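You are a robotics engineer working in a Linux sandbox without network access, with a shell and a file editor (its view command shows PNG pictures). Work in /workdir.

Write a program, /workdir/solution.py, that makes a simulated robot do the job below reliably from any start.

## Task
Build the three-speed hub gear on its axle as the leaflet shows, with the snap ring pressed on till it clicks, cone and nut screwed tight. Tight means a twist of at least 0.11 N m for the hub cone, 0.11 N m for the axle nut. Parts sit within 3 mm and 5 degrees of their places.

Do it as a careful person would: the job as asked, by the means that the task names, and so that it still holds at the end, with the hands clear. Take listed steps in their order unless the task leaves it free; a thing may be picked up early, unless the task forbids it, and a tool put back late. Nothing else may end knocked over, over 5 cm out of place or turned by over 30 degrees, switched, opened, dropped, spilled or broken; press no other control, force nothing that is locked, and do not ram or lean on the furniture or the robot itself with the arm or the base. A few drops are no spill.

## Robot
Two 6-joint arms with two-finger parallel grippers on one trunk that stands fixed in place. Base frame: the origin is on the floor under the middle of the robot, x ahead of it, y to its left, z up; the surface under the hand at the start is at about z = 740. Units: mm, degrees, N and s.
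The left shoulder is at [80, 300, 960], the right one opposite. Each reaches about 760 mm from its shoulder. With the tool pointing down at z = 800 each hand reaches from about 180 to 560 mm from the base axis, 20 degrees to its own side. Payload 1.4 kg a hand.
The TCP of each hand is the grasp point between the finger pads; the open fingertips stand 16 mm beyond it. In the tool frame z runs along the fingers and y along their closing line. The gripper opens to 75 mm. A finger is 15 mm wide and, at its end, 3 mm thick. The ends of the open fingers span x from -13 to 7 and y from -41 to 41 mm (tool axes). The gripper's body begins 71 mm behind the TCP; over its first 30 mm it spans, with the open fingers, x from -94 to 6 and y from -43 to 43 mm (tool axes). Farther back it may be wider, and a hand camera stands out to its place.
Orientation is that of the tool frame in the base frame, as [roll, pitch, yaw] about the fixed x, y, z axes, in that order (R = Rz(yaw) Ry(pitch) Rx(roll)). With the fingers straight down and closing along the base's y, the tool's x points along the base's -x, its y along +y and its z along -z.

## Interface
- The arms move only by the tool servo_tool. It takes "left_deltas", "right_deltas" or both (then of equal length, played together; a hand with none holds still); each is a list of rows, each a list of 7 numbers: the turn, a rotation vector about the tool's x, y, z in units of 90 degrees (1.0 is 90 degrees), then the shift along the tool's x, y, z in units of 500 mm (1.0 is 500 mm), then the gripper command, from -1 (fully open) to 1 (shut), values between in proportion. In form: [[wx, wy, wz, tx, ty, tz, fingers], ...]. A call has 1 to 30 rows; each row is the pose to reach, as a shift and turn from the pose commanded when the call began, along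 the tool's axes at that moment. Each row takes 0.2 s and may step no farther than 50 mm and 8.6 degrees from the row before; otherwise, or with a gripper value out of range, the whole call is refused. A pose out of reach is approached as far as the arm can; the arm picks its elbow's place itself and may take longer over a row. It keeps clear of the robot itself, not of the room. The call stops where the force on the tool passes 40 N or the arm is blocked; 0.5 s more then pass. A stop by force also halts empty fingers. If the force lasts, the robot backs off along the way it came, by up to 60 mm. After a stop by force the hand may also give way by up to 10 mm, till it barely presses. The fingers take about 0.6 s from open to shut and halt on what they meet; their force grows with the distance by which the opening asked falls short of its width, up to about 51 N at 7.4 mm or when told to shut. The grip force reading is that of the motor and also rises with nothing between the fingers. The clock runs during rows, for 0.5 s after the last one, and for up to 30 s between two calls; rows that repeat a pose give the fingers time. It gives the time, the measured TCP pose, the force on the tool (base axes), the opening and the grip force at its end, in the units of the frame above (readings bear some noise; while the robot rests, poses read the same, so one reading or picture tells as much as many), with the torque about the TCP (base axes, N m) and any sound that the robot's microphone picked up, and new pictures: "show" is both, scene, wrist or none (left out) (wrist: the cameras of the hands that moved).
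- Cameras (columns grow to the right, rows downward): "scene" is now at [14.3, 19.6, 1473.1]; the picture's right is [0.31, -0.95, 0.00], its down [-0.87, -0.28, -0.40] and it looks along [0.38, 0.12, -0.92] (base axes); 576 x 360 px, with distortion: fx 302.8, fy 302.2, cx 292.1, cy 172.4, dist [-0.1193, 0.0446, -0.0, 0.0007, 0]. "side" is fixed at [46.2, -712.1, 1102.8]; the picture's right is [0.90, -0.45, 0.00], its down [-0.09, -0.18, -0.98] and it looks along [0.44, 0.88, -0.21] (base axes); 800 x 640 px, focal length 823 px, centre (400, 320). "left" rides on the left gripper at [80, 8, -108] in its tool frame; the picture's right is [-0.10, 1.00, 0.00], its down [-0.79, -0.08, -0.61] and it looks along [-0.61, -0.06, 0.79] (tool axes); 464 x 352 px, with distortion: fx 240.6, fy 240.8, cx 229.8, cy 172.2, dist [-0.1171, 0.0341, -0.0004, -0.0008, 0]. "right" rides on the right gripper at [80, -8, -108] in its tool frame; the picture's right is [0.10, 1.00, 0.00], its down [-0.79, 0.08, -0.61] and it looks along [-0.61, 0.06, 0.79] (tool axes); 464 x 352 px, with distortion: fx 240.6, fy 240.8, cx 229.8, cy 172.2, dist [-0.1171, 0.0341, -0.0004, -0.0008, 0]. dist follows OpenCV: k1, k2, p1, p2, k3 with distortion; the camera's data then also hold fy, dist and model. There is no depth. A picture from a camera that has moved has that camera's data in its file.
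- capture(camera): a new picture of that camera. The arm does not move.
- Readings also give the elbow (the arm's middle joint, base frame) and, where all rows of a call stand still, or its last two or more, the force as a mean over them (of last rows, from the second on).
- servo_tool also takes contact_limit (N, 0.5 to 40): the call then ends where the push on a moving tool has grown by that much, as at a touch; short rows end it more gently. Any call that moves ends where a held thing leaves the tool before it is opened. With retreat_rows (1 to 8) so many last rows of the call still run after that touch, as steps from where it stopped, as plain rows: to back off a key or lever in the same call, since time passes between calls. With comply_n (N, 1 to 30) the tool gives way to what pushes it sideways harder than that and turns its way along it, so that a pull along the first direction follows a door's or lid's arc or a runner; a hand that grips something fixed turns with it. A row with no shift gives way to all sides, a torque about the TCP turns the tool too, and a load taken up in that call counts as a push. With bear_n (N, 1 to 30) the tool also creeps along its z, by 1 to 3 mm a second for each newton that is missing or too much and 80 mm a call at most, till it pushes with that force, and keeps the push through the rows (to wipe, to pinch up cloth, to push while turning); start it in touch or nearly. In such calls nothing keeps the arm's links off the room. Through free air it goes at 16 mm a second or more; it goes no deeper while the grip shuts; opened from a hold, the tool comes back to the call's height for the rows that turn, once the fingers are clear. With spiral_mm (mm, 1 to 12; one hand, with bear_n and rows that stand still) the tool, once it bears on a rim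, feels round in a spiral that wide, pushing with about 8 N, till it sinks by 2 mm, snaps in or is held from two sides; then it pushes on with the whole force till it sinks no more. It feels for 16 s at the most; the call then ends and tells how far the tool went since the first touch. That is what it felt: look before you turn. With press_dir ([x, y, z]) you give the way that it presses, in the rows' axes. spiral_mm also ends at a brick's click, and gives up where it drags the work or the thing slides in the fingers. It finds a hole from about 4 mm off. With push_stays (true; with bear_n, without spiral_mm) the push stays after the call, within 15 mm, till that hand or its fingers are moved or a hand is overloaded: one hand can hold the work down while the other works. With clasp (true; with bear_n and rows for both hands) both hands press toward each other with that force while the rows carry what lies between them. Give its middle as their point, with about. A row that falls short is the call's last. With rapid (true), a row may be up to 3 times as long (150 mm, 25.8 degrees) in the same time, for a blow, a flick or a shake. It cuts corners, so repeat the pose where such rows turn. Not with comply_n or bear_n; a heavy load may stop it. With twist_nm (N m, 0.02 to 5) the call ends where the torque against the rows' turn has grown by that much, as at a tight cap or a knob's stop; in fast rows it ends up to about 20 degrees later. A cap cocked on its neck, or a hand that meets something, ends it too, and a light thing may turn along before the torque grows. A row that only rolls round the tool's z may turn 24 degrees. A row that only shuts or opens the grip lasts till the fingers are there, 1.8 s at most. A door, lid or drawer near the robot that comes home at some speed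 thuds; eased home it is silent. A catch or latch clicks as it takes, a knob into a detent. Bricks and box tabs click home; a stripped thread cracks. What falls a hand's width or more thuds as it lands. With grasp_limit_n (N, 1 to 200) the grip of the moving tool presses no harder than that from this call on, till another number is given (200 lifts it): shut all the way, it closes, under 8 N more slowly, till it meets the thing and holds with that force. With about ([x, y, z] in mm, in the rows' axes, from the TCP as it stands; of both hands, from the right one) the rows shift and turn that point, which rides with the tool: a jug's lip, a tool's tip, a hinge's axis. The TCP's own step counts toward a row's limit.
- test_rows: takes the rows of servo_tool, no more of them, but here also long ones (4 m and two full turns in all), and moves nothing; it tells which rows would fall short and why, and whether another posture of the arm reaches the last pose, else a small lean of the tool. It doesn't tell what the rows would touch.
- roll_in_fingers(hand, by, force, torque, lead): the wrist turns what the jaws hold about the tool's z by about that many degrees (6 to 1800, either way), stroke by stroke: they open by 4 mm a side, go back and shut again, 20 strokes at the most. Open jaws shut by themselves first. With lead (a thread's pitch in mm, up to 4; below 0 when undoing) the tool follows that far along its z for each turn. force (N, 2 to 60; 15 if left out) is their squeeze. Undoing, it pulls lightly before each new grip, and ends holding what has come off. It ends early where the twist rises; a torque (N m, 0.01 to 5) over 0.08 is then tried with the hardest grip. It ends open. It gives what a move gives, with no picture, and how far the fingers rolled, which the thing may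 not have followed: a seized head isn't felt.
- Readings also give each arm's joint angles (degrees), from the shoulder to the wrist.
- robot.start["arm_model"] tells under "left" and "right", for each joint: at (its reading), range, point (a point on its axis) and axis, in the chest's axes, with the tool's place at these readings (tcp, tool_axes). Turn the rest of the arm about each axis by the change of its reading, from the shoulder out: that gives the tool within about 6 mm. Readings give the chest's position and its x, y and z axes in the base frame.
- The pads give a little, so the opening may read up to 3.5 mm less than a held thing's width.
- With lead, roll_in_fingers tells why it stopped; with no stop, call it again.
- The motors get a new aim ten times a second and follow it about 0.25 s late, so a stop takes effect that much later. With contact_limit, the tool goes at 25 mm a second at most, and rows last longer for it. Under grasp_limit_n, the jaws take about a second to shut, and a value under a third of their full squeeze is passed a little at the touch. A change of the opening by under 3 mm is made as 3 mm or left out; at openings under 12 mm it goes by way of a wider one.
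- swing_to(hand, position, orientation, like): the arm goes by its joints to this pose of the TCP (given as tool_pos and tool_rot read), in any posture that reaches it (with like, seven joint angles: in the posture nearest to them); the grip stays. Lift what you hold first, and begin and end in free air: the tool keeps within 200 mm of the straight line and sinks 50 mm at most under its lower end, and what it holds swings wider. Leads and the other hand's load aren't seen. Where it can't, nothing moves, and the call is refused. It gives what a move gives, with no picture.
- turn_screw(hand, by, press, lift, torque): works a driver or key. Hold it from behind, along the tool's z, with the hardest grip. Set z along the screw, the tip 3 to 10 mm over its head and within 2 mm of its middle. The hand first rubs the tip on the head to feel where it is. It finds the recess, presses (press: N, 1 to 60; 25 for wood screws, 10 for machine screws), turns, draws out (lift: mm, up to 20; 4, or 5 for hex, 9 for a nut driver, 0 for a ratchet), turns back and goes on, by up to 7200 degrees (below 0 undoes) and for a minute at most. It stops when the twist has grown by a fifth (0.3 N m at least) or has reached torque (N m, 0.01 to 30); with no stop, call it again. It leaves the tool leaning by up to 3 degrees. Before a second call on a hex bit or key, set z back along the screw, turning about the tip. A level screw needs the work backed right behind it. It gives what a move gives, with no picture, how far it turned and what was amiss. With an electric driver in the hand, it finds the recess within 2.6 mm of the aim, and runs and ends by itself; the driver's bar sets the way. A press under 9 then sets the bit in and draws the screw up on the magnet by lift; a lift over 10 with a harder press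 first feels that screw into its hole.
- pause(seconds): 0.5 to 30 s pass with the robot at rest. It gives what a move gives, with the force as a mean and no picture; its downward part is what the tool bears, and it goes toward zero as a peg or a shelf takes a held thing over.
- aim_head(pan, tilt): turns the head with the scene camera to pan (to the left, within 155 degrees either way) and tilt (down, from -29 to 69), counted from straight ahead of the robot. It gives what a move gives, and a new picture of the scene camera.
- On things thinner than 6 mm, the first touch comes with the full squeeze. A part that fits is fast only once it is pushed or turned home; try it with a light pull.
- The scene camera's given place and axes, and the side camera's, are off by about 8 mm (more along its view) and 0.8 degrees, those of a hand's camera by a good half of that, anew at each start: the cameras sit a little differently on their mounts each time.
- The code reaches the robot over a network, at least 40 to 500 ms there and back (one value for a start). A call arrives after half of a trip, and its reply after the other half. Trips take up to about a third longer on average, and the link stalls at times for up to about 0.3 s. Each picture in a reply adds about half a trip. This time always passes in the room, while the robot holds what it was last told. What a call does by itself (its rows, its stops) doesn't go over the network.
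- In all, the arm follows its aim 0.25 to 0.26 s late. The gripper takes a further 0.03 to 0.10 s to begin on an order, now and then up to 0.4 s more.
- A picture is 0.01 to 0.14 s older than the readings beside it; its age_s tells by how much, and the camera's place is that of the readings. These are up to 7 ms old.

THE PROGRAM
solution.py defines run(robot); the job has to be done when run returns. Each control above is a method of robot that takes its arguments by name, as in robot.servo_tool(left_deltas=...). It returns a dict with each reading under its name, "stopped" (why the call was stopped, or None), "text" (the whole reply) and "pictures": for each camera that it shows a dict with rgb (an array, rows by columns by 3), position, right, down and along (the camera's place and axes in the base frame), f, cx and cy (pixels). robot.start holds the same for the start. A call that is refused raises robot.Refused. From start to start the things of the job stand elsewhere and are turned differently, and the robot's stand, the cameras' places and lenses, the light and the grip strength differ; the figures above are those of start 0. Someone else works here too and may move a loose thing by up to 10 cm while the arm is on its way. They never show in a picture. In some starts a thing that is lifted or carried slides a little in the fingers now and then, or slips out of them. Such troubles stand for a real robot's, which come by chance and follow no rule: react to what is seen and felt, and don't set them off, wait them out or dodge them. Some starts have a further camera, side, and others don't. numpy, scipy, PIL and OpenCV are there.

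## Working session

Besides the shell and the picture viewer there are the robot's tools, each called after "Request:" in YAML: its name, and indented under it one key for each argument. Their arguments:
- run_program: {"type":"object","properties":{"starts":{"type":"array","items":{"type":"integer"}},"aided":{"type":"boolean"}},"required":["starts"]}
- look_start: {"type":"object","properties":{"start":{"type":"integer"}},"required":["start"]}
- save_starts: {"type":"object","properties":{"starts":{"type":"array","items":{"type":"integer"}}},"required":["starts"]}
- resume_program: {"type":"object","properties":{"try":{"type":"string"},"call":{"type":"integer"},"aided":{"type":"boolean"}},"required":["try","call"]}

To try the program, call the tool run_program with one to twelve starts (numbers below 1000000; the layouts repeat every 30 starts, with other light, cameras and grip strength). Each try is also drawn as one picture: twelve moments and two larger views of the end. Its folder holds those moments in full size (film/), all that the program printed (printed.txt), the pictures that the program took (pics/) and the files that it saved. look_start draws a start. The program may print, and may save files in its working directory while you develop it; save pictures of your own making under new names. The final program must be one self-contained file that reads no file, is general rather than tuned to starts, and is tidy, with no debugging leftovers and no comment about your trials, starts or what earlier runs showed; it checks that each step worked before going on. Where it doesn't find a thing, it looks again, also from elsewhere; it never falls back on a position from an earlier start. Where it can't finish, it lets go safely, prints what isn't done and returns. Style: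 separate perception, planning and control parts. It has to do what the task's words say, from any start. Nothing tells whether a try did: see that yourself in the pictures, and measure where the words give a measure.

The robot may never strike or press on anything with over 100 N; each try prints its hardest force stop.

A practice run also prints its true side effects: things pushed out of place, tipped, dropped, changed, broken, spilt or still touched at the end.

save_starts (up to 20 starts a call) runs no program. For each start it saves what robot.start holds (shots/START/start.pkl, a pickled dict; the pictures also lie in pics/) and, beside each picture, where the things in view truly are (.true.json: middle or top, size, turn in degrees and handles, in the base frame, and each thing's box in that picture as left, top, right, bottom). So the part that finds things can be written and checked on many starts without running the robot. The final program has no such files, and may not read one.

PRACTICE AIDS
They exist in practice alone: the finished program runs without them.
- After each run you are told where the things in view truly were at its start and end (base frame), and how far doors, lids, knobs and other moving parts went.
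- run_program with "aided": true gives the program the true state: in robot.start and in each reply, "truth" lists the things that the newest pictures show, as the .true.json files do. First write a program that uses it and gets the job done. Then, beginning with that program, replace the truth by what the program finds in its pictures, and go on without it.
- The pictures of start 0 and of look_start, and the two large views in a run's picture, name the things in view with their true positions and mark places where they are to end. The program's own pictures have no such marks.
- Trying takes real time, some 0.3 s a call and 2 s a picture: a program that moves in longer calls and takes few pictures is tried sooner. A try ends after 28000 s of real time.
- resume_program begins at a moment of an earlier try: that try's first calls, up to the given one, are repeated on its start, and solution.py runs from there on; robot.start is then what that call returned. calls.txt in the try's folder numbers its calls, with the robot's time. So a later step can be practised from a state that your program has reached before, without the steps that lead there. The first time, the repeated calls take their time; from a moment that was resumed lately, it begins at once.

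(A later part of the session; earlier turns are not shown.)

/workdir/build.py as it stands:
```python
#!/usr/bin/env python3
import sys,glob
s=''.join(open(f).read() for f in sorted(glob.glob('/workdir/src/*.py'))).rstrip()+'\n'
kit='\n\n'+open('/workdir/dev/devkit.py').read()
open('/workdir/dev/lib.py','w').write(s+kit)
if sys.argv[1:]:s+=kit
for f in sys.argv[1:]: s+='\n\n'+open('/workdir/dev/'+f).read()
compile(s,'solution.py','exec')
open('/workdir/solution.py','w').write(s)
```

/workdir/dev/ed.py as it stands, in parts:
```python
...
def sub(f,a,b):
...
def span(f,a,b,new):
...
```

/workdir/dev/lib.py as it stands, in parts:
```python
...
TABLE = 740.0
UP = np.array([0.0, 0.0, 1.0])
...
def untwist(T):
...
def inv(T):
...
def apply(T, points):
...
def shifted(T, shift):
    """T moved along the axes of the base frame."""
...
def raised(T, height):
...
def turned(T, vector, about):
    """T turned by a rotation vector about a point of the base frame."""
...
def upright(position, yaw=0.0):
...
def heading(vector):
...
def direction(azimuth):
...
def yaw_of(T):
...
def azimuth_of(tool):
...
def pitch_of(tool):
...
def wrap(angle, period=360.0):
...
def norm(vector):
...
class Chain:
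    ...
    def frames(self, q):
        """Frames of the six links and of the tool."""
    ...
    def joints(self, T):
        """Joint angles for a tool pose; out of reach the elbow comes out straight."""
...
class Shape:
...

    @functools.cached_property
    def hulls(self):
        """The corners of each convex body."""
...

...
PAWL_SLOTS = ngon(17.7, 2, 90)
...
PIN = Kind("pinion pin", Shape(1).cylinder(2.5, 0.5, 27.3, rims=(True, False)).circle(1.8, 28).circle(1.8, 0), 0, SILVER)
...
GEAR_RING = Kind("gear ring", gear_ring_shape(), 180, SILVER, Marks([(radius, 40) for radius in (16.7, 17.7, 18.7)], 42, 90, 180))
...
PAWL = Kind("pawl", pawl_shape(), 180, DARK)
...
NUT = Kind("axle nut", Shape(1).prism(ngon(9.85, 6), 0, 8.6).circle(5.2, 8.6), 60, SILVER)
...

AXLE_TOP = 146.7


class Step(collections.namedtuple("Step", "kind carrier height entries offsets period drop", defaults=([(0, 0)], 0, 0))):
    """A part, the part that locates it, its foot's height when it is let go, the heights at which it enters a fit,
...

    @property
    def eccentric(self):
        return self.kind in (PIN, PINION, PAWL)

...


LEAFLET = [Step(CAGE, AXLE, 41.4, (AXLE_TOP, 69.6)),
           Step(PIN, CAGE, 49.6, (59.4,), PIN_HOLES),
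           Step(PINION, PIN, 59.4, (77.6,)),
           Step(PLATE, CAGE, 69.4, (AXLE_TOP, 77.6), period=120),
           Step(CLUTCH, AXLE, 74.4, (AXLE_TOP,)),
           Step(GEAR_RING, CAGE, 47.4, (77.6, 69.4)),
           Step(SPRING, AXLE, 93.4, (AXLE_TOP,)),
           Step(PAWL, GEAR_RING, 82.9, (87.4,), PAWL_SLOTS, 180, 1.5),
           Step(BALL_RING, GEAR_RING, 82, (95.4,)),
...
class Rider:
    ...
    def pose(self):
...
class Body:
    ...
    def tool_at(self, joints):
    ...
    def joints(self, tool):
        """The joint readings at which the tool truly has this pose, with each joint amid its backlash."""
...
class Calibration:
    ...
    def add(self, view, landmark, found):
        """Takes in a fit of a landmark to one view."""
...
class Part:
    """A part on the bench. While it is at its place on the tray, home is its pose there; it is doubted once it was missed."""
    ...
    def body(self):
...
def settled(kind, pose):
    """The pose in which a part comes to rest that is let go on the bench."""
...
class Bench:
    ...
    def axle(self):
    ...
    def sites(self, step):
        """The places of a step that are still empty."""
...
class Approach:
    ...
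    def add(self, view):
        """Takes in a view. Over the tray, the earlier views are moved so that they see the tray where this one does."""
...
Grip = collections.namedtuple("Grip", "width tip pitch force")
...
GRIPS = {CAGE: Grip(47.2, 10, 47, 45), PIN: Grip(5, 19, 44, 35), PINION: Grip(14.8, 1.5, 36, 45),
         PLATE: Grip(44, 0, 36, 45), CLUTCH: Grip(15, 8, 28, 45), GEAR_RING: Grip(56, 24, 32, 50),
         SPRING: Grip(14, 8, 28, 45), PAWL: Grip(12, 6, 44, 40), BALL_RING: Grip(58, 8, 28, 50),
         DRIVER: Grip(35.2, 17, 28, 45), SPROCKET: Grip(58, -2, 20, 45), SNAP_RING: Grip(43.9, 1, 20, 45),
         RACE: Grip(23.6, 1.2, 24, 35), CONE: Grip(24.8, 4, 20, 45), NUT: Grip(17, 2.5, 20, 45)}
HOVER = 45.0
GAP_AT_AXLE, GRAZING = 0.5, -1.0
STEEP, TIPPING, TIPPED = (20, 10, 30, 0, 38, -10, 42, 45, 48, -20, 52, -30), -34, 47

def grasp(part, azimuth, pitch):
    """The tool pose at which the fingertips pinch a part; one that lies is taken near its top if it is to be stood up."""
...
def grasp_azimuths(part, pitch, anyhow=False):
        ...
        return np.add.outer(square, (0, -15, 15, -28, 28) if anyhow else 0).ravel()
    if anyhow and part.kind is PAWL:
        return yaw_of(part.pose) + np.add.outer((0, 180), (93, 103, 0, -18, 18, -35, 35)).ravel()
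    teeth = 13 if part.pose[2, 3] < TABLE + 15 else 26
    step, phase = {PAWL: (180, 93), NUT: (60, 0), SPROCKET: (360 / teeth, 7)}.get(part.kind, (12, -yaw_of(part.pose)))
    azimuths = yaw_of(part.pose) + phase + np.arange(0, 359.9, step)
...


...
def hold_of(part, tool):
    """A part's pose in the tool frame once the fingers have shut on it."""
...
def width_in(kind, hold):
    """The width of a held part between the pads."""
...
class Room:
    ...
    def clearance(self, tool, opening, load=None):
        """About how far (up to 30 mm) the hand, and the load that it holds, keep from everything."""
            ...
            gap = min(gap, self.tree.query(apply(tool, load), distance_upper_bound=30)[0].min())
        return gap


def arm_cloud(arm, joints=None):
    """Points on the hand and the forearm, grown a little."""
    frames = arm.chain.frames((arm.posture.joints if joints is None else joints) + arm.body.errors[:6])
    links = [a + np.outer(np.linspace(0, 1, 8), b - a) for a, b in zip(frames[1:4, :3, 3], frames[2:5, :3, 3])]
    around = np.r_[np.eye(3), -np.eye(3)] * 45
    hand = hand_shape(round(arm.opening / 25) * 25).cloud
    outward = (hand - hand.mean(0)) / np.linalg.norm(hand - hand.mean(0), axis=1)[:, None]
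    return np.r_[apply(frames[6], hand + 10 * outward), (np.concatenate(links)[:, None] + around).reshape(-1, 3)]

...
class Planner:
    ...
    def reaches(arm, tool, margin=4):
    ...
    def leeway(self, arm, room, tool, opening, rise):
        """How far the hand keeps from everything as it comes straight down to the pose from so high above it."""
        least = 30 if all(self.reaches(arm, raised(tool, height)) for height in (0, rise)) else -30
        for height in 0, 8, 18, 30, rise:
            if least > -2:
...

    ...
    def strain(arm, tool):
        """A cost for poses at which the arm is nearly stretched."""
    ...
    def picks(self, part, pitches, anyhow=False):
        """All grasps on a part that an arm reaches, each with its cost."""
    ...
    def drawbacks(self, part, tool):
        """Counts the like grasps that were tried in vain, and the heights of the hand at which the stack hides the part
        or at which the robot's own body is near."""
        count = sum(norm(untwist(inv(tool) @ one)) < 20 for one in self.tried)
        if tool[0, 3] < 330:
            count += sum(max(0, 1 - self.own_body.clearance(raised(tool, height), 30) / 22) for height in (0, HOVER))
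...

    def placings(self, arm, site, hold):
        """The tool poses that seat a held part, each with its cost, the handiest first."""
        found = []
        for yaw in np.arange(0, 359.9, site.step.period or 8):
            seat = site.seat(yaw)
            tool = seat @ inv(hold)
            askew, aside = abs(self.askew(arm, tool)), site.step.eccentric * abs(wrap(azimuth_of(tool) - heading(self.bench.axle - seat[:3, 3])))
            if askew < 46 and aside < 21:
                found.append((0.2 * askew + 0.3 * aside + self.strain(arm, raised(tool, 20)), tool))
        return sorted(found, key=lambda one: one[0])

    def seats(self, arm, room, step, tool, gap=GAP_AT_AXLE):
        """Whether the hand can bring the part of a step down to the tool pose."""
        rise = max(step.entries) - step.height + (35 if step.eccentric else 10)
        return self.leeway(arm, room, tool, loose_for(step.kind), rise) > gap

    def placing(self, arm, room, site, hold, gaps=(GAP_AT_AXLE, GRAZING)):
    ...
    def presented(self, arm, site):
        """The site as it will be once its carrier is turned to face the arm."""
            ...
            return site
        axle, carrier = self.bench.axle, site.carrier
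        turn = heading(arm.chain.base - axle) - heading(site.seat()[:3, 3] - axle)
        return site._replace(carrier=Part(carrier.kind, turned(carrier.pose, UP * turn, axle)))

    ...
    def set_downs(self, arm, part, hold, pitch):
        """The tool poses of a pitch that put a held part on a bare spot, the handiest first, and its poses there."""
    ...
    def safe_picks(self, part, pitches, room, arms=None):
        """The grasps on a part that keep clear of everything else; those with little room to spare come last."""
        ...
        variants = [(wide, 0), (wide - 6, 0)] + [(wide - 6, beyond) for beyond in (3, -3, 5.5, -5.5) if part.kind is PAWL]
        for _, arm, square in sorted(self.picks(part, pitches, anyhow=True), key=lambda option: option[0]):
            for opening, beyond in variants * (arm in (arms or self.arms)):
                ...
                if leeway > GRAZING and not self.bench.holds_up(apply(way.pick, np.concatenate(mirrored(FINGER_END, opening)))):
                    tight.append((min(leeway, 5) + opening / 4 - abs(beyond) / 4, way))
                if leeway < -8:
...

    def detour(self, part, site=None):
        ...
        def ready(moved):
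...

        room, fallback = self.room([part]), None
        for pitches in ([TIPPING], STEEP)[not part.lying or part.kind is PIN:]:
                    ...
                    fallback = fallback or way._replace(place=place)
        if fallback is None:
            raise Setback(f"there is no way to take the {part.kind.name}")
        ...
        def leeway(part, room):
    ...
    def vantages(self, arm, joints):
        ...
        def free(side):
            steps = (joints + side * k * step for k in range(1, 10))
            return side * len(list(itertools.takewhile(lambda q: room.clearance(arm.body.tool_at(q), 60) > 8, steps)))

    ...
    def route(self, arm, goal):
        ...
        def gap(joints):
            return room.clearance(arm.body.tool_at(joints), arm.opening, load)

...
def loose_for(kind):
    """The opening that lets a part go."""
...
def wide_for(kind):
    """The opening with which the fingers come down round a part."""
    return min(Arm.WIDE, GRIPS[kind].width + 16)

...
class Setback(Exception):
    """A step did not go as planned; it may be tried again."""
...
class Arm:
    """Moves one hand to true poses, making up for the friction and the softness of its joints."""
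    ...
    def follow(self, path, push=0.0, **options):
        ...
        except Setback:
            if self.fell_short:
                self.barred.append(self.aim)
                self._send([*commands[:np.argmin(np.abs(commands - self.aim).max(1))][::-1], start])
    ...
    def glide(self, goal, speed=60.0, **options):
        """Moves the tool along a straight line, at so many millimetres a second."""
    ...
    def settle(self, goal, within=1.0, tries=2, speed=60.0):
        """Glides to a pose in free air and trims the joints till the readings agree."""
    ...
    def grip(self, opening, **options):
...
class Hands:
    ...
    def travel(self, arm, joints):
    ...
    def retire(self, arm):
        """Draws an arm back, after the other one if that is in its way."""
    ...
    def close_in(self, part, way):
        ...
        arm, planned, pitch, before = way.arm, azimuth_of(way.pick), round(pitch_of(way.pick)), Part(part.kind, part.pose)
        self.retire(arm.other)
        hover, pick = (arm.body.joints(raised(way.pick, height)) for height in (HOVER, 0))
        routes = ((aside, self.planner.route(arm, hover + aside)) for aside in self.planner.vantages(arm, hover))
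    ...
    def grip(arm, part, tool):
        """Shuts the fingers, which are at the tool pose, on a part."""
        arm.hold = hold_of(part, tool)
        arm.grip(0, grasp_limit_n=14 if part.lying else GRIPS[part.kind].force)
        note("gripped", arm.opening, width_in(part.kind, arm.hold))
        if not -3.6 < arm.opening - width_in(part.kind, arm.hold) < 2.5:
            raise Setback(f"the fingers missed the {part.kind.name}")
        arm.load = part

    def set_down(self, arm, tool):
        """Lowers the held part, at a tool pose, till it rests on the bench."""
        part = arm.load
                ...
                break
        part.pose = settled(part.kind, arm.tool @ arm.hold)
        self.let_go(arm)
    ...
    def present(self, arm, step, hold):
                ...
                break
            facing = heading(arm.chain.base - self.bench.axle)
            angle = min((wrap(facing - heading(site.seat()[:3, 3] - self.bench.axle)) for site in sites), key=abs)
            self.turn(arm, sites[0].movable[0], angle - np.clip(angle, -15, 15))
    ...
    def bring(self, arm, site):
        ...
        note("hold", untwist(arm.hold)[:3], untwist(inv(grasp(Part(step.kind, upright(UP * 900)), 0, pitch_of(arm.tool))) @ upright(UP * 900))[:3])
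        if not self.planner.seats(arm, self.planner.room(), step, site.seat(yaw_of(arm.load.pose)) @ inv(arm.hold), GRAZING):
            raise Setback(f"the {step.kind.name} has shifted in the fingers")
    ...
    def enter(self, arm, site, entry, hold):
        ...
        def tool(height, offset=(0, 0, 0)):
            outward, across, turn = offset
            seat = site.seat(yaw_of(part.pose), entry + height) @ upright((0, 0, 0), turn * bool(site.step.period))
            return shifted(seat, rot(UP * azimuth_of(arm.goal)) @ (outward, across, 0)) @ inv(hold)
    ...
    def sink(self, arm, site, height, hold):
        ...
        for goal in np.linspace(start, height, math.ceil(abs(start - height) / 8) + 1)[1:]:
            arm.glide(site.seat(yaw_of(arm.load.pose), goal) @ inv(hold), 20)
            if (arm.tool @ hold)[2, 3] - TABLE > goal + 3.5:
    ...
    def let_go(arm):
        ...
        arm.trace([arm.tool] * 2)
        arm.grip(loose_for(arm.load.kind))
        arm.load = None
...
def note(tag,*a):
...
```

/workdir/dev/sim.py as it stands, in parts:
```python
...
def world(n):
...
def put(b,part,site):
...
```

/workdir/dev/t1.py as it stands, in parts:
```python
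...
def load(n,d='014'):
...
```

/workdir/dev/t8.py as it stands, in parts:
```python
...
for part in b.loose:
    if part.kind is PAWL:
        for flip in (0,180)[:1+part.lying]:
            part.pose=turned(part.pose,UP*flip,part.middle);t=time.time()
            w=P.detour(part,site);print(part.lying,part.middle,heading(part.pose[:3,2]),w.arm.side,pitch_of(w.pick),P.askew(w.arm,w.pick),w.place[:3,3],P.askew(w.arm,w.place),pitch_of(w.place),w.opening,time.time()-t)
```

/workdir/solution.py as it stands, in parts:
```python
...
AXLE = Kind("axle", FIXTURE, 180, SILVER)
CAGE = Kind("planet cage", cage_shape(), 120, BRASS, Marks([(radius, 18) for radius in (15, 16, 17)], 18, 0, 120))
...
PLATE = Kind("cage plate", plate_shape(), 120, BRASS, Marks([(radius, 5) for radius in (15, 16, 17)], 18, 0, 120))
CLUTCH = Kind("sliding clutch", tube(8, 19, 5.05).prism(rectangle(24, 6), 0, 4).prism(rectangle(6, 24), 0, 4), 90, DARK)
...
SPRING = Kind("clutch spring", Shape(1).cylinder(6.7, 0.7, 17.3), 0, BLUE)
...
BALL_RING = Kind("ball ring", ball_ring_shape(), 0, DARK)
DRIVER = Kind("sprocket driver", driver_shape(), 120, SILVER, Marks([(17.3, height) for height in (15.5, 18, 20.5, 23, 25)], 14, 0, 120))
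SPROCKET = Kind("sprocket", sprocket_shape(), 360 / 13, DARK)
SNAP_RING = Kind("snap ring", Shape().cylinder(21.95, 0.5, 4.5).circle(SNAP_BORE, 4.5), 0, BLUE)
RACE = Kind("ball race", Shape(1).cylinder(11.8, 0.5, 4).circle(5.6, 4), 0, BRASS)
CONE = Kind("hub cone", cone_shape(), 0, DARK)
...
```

```bash
cd /workdir/dev; cat > /tmp/e.py <<'EOF'
from ed import *
# --- leaflet
sub('36_leaflet.py','Step(PAWL, GEAR_RING, 82.9, (87.4,), PAWL_SLOTS, 180, 1.5)','Step(PAWL, GEAR_RING, 83, (87.4,), PAWL_SLOTS, 180, 1.6)')
sub('36_leaflet.py','''    @property
    def movable(self):''','''    def held(self, yaw=0.0, height=None):
        """The same while a hand holds the part: a pawl leans outward, so that the inner finger clears the axle."""
        seat, lean = self.seat(yaw, height), PAWL_LEAN * (self.step.kind is PAWL)
        return turned(seat, lean * direction(heading(self.carrier.pose[:3, :2] @ self.offset) + 90), seat[:3, 3])

    @property
    def movable(self):''')
sub('36_leaflet.py','AXLE_TOP = 146.7\n','AXLE_TOP, PAWL_LEAN = 146.7, 7.5\n')
# --- planning
sub('50_planning.py','PAWL: Grip(12, 6, 44, 40)','PAWL: Grip(5, 7, 44, 40)')
sub('50_planning.py','STEEP, TIPPING, TIPPED = (20, 10, 30, 0, 38, -10, 42, 45, 48, -20, 52, -30), -34, 47','STEEP, TIPPING, TIPPED = (20, 10, 30, 0, 38, -10, 42, 45, 48, -20, -30), -34, 47')
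sub('50_planning.py','''    if anyhow and part.kind is PAWL:
        return yaw_of(part.pose) + np.add.outer((0, 180), (93, 103, 0, -18, 18, -35, 35)).ravel()
''','''    if part.kind is PAWL:
        return yaw_of(part.pose) + np.add.outer((0, 180), (0, -15, 15, -28, 28, 93) if anyhow else (0, -15, 15)).ravel()
''')
sub('50_planning.py','{PAWL: (180, 93), NUT','{NUT')
sub('50_planning.py','''        return gap


def arm_cloud''','''        return gap

    def wrist_clearance(self, arm, joints):
        """How far the motor that stands out from an arm's wrist keeps from everything."""
        return self.tree.query(apply(arm.chain.frames(joints + arm.body.errors[:6])[4], (-55, 0, 0)))[0] - 42

    def arm_clearance(self, arm, joints, opening, load=None):
        return min(self.clearance(arm.body.tool_at(joints), opening, load), self.wrist_clearance(arm, joints))


def arm_cloud''')
sub('50_planning.py','''        least = 30 if all(self.reaches(arm, raised(tool, height)) for height in (0, rise)) else -30
''','''        reached = all(self.reaches(arm, raised(tool, height)) for height in (0, rise))
        least = room.wrist_clearance(arm, arm.body.joints(tool)) if reached else -30
''')
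sub('50_planning.py','lambda q: room.clearance(arm.body.tool_at(q), 60) > 8','lambda q: room.arm_clearance(arm, q, 60) > 8')
sub('50_planning.py','return room.clearance(arm.body.tool_at(joints), arm.opening, load)','return room.arm_clearance(arm, joints, arm.opening, load)')
sub('50_planning.py','''        """Counts the like grasps that were tried in vain, and the heights of the hand at which the stack hides the part
        or at which the robot's own body is near."""
        count = sum(norm(untwist(inv(tool) @ one)) < 20 for one in self.tried)
''','''        """Counts the like grasps that were tried in vain, a pawl that may spin when pinched by its edges, and the heights
        of the hand at which the stack hides the part or at which the robot's own body is near."""
        count = sum(norm(untwist(inv(tool) @ one)) < 20 for one in self.tried)
        count += 2 * (part.kind is PAWL and abs(tool[:3, 1] @ part.pose[:3, 0]) > 0.7)
''')
span('50_planning.py','    def placings(self, arm, site, hold):','    def seats(','''    def placings(self, arm, site, hold):
        """The tool poses that seat a held part, each with its cost, the handiest first."""
        found = []
        for yaw in np.arange(0, 359.9, site.step.period or 8):
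            tool = site.held(yaw) @ inv(hold)
            askew, aside = abs(self.askew(arm, tool)), site.step.eccentric * abs(self.turn_toward(arm, site, azimuth_of(tool)))
            if askew < 46 and aside < 21:
                found.append((0.2 * askew + 0.3 * aside + self.strain(arm, raised(tool, 20)), tool))
        return sorted(found, key=lambda one: one[0])

    def turn_toward(self, arm, site, azimuth=None):
        """The turn of the carrier that presents a site to a hand: on the near side of the axle, a pawl's on the watcher's side."""
        azimuth = heading(self.bench.axle - arm.chain.base) if azimuth is None else azimuth
        return wrap(azimuth + 180 + 90 * arm.sign * (site.step.kind is PAWL) - heading(site.seat()[:3, 3] - self.bench.axle))

''')
sub('50_planning.py','''        axle, carrier = self.bench.axle, site.carrier
        turn = heading(arm.chain.base - axle) - heading(site.seat()[:3, 3] - axle)
        return site._replace(carrier=Part(carrier.kind, turned(carrier.pose, UP * turn, axle)))''','''        return site._replace(carrier=Part(site.carrier.kind, turned(site.carrier.pose, UP * self.turn_toward(arm, site), self.bench.axle)))''')
sub('50_planning.py','''        for _, arm, square in sorted(self.picks(part, pitches, anyhow=True)''','''        for cost, arm, square in sorted(self.picks(part, pitches, anyhow=True)''')
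sub('50_planning.py','tight.append((min(leeway, 5) + opening / 4 - abs(beyond) / 4, way))','tight.append((min(leeway, 5) + opening / 4 - abs(beyond) / 4 - cost / 40, way))')
span('50_planning.py','        room, fallback = self.room([part]), None','        if fallback is None:','''        def cost(way):
            return abs(pitch_of(way.pick) - pitches[0]) / 20 - min(6, self.leeway(way.arm, room, way.pick, way.opening, HOVER))

        room, fallback = self.room([part]), None
        for pitches in ([TIPPING], STEEP)[not part.lying or part.kind is PIN:]:
            ways = {}
            for way in (way for arm in self.arms for way in itertools.islice(self.safe_picks(part, pitches, room, [arm]), 12)):
                ways.setdefault((way.arm, round(pitch_of(way.pick))), way)
            for arm in sorted({arm for arm, _ in ways}, key=lambda arm: min(cost(way) for way in ways.values() if way.arm is arm)):
                spots = ((way, *spot) for way in ways.values() if way.arm is arm
                         for spot in itertools.islice(self.set_downs(arm, part, hold_of(part, way.pick), pitch_of(way.pick) if pitches is STEEP else TIPPED), 50))
                for way, place, moved in itertools.islice(spots, 100):
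                    if ready(moved):
                        return way._replace(place=place)
                    fallback = fallback or way._replace(place=place)
''')
sub('50_planning.py','return min(Arm.WIDE, GRIPS[kind].width + 16)','return min(Arm.WIDE, GRIPS[kind].width + (22 if kind is PAWL else 16))')
# --- handling
span('70_handling.py','        arm.hold = hold_of(part, tool)\n','        arm.load = part','''        arm.grip(0, grasp_limit_n=14 if part.lying else GRIPS[part.kind].force)
        holds = [hold_of(part, tool) @ upright((0, 0, 0), spin) for spin in (0, 90)[:1 + (part.kind is PAWL)]]
        arm.hold = min(holds, key=lambda hold: abs(arm.opening - width_in(part.kind, hold)))
        width = width_in(part.kind, arm.hold)
        note("gripped", arm.opening, width, width_in(part.kind, holds[0]))
        if not -3.6 < arm.opening - width < min(2.5, 0.2 * width):
            raise Setback(f"the fingers missed the {part.kind.name}")
''')
span('70_handling.py','        self.retire(arm.other)\n        self.travel(arm, arm.body.joints(raised(tool, HOVER)))','        part.pose = settled(part.kind, arm.tool @ arm.hold)','''        yielding = UP + 0.9 * math.sin(math.radians(2 * pitch_of(tool))) * direction(azimuth_of(tool))
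        self.retire(arm.other)
        self.travel(arm, arm.body.joints(raised(tool, HOVER)))
        arm.settle(shifted(tool, 9 * yielding), 1.5)
        for height in np.arange(4, -10, -1.0):
            arm.glide(shifted(tool, height * yielding), 15)
            note("down", height, (arm.tool @ arm.hold - arm.goal @ arm.hold)[:3, 3])
            if (arm.tool @ arm.hold - arm.goal @ arm.hold)[:3, 3] @ yielding > (2.2 if height < -1.5 else 3.8):
                break
''')
sub('70_handling.py','"""Lowers the held part, at a tool pose, till it rests on the bench."""','"""Lowers the held part, at a tool pose, till it rests on the bench: aslant, so that the yielding wrist does not drag it."""')
sub('70_handling.py','''            facing = heading(arm.chain.base - self.bench.axle)
            angle = min((wrap(facing - heading(site.seat()[:3, 3] - self.bench.axle)) for site in sites), key=abs)''','''            angle = min((self.planner.turn_toward(arm, site) for site in sites), key=abs)''')
sub('70_handling.py','step, site.seat(yaw_of(arm.load.pose)) @ inv(arm.hold), GRAZING)','step, site.held(yaw_of(arm.load.pose)) @ inv(arm.hold), GRAZING)')
sub('70_handling.py','seat = site.seat(yaw_of(part.pose), entry + height) @','seat = site.held(yaw_of(part.pose), entry + height) @')
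sub('70_handling.py','arm.glide(site.seat(yaw_of(arm.load.pose), goal) @ inv(hold), 20)','arm.glide(site.held(yaw_of(arm.load.pose), goal) @ inv(hold), 20)')
sub('70_handling.py','arm.grip(loose_for(arm.load.kind))','arm.grip(max(loose_for(arm.load.kind), arm.opening + 7.5))')
# --- arm
sub('60_arm.py','''            if self.fell_short:
                self.barred''','''            if self.fell_short or "blocked" in str(self.reply["stopped"]):
                self.barred''')
# --- memory
sub('40_vision.py','''    @functools.cached_property
    def slopes(self):''','''    @property
    @functools.lru_cache(maxsize=8)
    def slopes(self):''')
EOF
./py /tmp/e.py; cd ..; ./build.py x1.py; cd dev; cat > /tmp/q.py <<'EOF'
from sim import *
import lib
h=world(12);b=h.bench;pl=h.planner
for step in LEAFLET[:7]:
    while b.sites(step):
        p=[p for p in b.on_tray+b.loose if p.kind is step.kind][0];put(b,p,b.sites(step)[0])
step=LEAFLET[7];arm=h.arms[0];site=pl.presented(arm,b.sites(step)[0]);room=pl.room()
for lean in 5,6,7,7.5,8,9,10:
    lib.PAWL_LEAN=lean;o=[]
    for pitch in 34,38,41,44,47,50:
        p=Part(PAWL,upright((400,300,TABLE),0));hold=hold_of(p,grasp(p,0,pitch));t=pl.placings(arm,site,hold)[0][1]
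        o.append((round(pl.leeway(arm,room,t,13,40),1),round(room.clearance(t,5),1)))
    print(lean,o)
EOF
./py /tmp/q.py
```

```text
5 [(np.float64(-2.6), np.float64(1.1)), (np.float64(-1.8), np.float64(1.8)), (np.float64(-1.1), np.float64(1.7)), (np.float64(-0.4), np.float64(1.6)), (np.float64(0.3), np.float64(1.5)), (np.float64(0.5), np.float64(1.6))]
6 [(np.float64(-1.5), np.float64(1.8)), (np.float64(-0.7), np.float64(1.7)), (np.float64(-0.0), np.float64(1.6)), (np.float64(0.6), np.float64(1.5)), (np.float64(0.6), np.float64(1.4)), (np.float64(0.7), np.float64(1.5))]
7 [(np.float64(-0.5), np.float64(1.7)), (np.float64(0.4), np.float64(1.6)), (np.float64(0.8), np.float64(1.5)), (np.float64(0.8), np.float64(1.4)), (np.float64(0.8), np.float64(1.3)), (np.float64(0.8), np.float64(1.4))]
7.5 [(np.float64(0.1), np.float64(1.6)), (np.float64(0.9), np.float64(1.6)), (np.float64(0.9), np.float64(1.5)), (np.float64(0.9), np.float64(1.4)), (np.float64(0.9), np.float64(1.3)), (np.float64(0.9), np.float64(1.4))]
8 [(np.float64(0.6), np.float64(1.6)), (np.float64(1.0), np.float64(1.5)), (np.float64(1.0), np.float64(1.4)), (np.float64(1.0), np.float64(1.4)), (np.float64(1.0), np.float64(1.3)), (np.float64(1.0), np.float64(1.4))]
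9 [(np.float64(1.1), np.float64(1.5)), (np.float64(1.1), np.float64(1.4)), (np.float64(1.1), np.float64(1.4)), (np.float64(1.1), np.float64(1.3)), (np.float64(1.1), np.float64(1.2)), (np.float64(1.1), np.float64(1.3))]
10 [(np.float64(1.3), np.float64(1.5)), (np.float64(1.3), np.float64(1.4)), (np.float64(1.3), np.float64(1.3)), (np.float64(1.2), np.float64(1.2)), (np.float64(1.1), np.float64(1.1)), (np.float64(1.2), np.float64(1.2))]
```

```bash
cd /workdir/dev; sed -i 's/Step(PAWL, GEAR_RING, 83, (87.4,), PAWL_SLOTS, 180, 1.6)/Step(PAWL, GEAR_RING, 83.6, (87.4,), PAWL_SLOTS, 180, 2.2)/' ../src/36_leaflet.py
cat > x3h.py <<'EOF'
# harness: a shortened leaflet, and parts that the program itself lets fall, to exercise the recovery
import resource
Dev.todrop=[];Dev.rng=None
def _init(s,r,_f=Hands.__init__):
    _f(s,r);Dev.hands=s
Hands.__init__=_init
def _rows(s,poses,_f=Arm._rows):
    o=_f(s,poses)
    if getattr(s,'opening_late',0):
        for row in o[s.side+'_deltas'][-3:]:row[6]=1-2*min(75,s.opening+9)/75
    return o
Arm._rows=_rows
def _fol(s,path,*a,_f=Arm.follow,**k):
    if s.load is not None and s.load.kind in Dev.todrop and s.gripping and len(path)>3 and (getattr(s,'seen',0) or Dev.rng.random()<0.3):
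        Dev.todrop.remove(s.load.kind);n=min(len(path),int(Dev.rng.integers(5,12)));s.opening_late=1;s.seen=0
        try:_f(s,path[:n],*a,**k)
        finally:s.opening_late=0
        note('DROPPED',s.load.kind.name,(s.tool@s.hold)[:3,3]);s.grip(0);raise Setback('test drop')
    s.seen=s.load is not None and s.load.kind in Dev.todrop and (getattr(s,'seen',0) or len(path)>3)
    _f(s,path,*a,**k)
Arm.follow=_fol
def _look(s,_f=Arm.look,**k):
    return _f(s,**k)
def harness(robot,kinds,drops,count):
    global LOGF
    LOGF=open('log.txt','w');Dev.robot=Counted(robot)
    Dev.rng=np.random.default_rng(int(abs(sum(robot.start['left_tool_pos']))*1000))
    Dev.todrop=[drops[i] for i in Dev.rng.permutation(len(drops))[:count]];note('todrop',[k.name for k in Dev.todrop])
    if PLATE not in kinds:
        for i,s in enumerate(LEAFLET):
            if s.kind in(CLUTCH,SPRING):LEAFLET[i]=s._replace(height=s.height-4.8)
    job=Job(Hands(Dev.robot))
    try:
        job.begin()
        for step in LEAFLET:
            if step.kind in kinds:
                try:job.carry_out(step)
                except Setback as e:
                    note('GAVEUP',str(e));job.clear_away()
                    if step.kind in(CAGE,GEAR_RING,BALL_RING,DRIVER,PIN):break
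                    h=job.hands;h.bench.built=[p for p in h.bench.built if p.secured or p.kind is AXLE]
        job.clear_away()
    except Exception:traceback.print_exc(file=LOGF,limit=-4)
    note('rss',resource.getrusage(0).ru_maxrss//1024,'cpu',time.process_time())
EOF
cat x3h.py > x3.py; cat >> x3.py <<'EOF'
def run(robot):
    harness(robot,[CAGE,CLUTCH,GEAR_RING,SPRING,PAWL,BALL_RING,DRIVER,SPROCKET,SNAP_RING,RACE,CONE,NUT],[CLUTCH,DRIVER,SPROCKET,SNAP_RING,RACE,CONE,NUT,SPRING],3)
EOF
cd ..; ./build.py x3.py; cd dev; python lint.py ../solution.py | head; timeout 550 ./py t21.py 8 27 28 3 0 26 19 21 2>&1 | cut -c1-200
```

```text
undefined set()
unused ['_look', 'persistent_id', 'reducer_override', 'persistent_load']
self-calls []
8 [ 454. -340.] [] ['d:pawl', 'd:pawl'] 8
27 [408.  80.] ['ring:63'] ['d:pinion'] 15
28 [408.  31.] ['spring:30'] ['e:spring', 'd:pawl'] 20
3 [408. -70.] [] ['d:pawl'] 11
0 [458.  80.] ['pinion:61'] ['d:pinion', 'd:pawl', 'd:pawl'] 30
26 [ 458. -121.] ['pawl:46'] ['e:pawl', 'd:pawl', 'd:pawl'] 12
19 [459. -71.] ['pinion:50'] ['e:pinion'] 16
21 [457. 181.] ['pinion:48', 'clutch:46'] ['e:pinion', 'e:clutch'] 14
```

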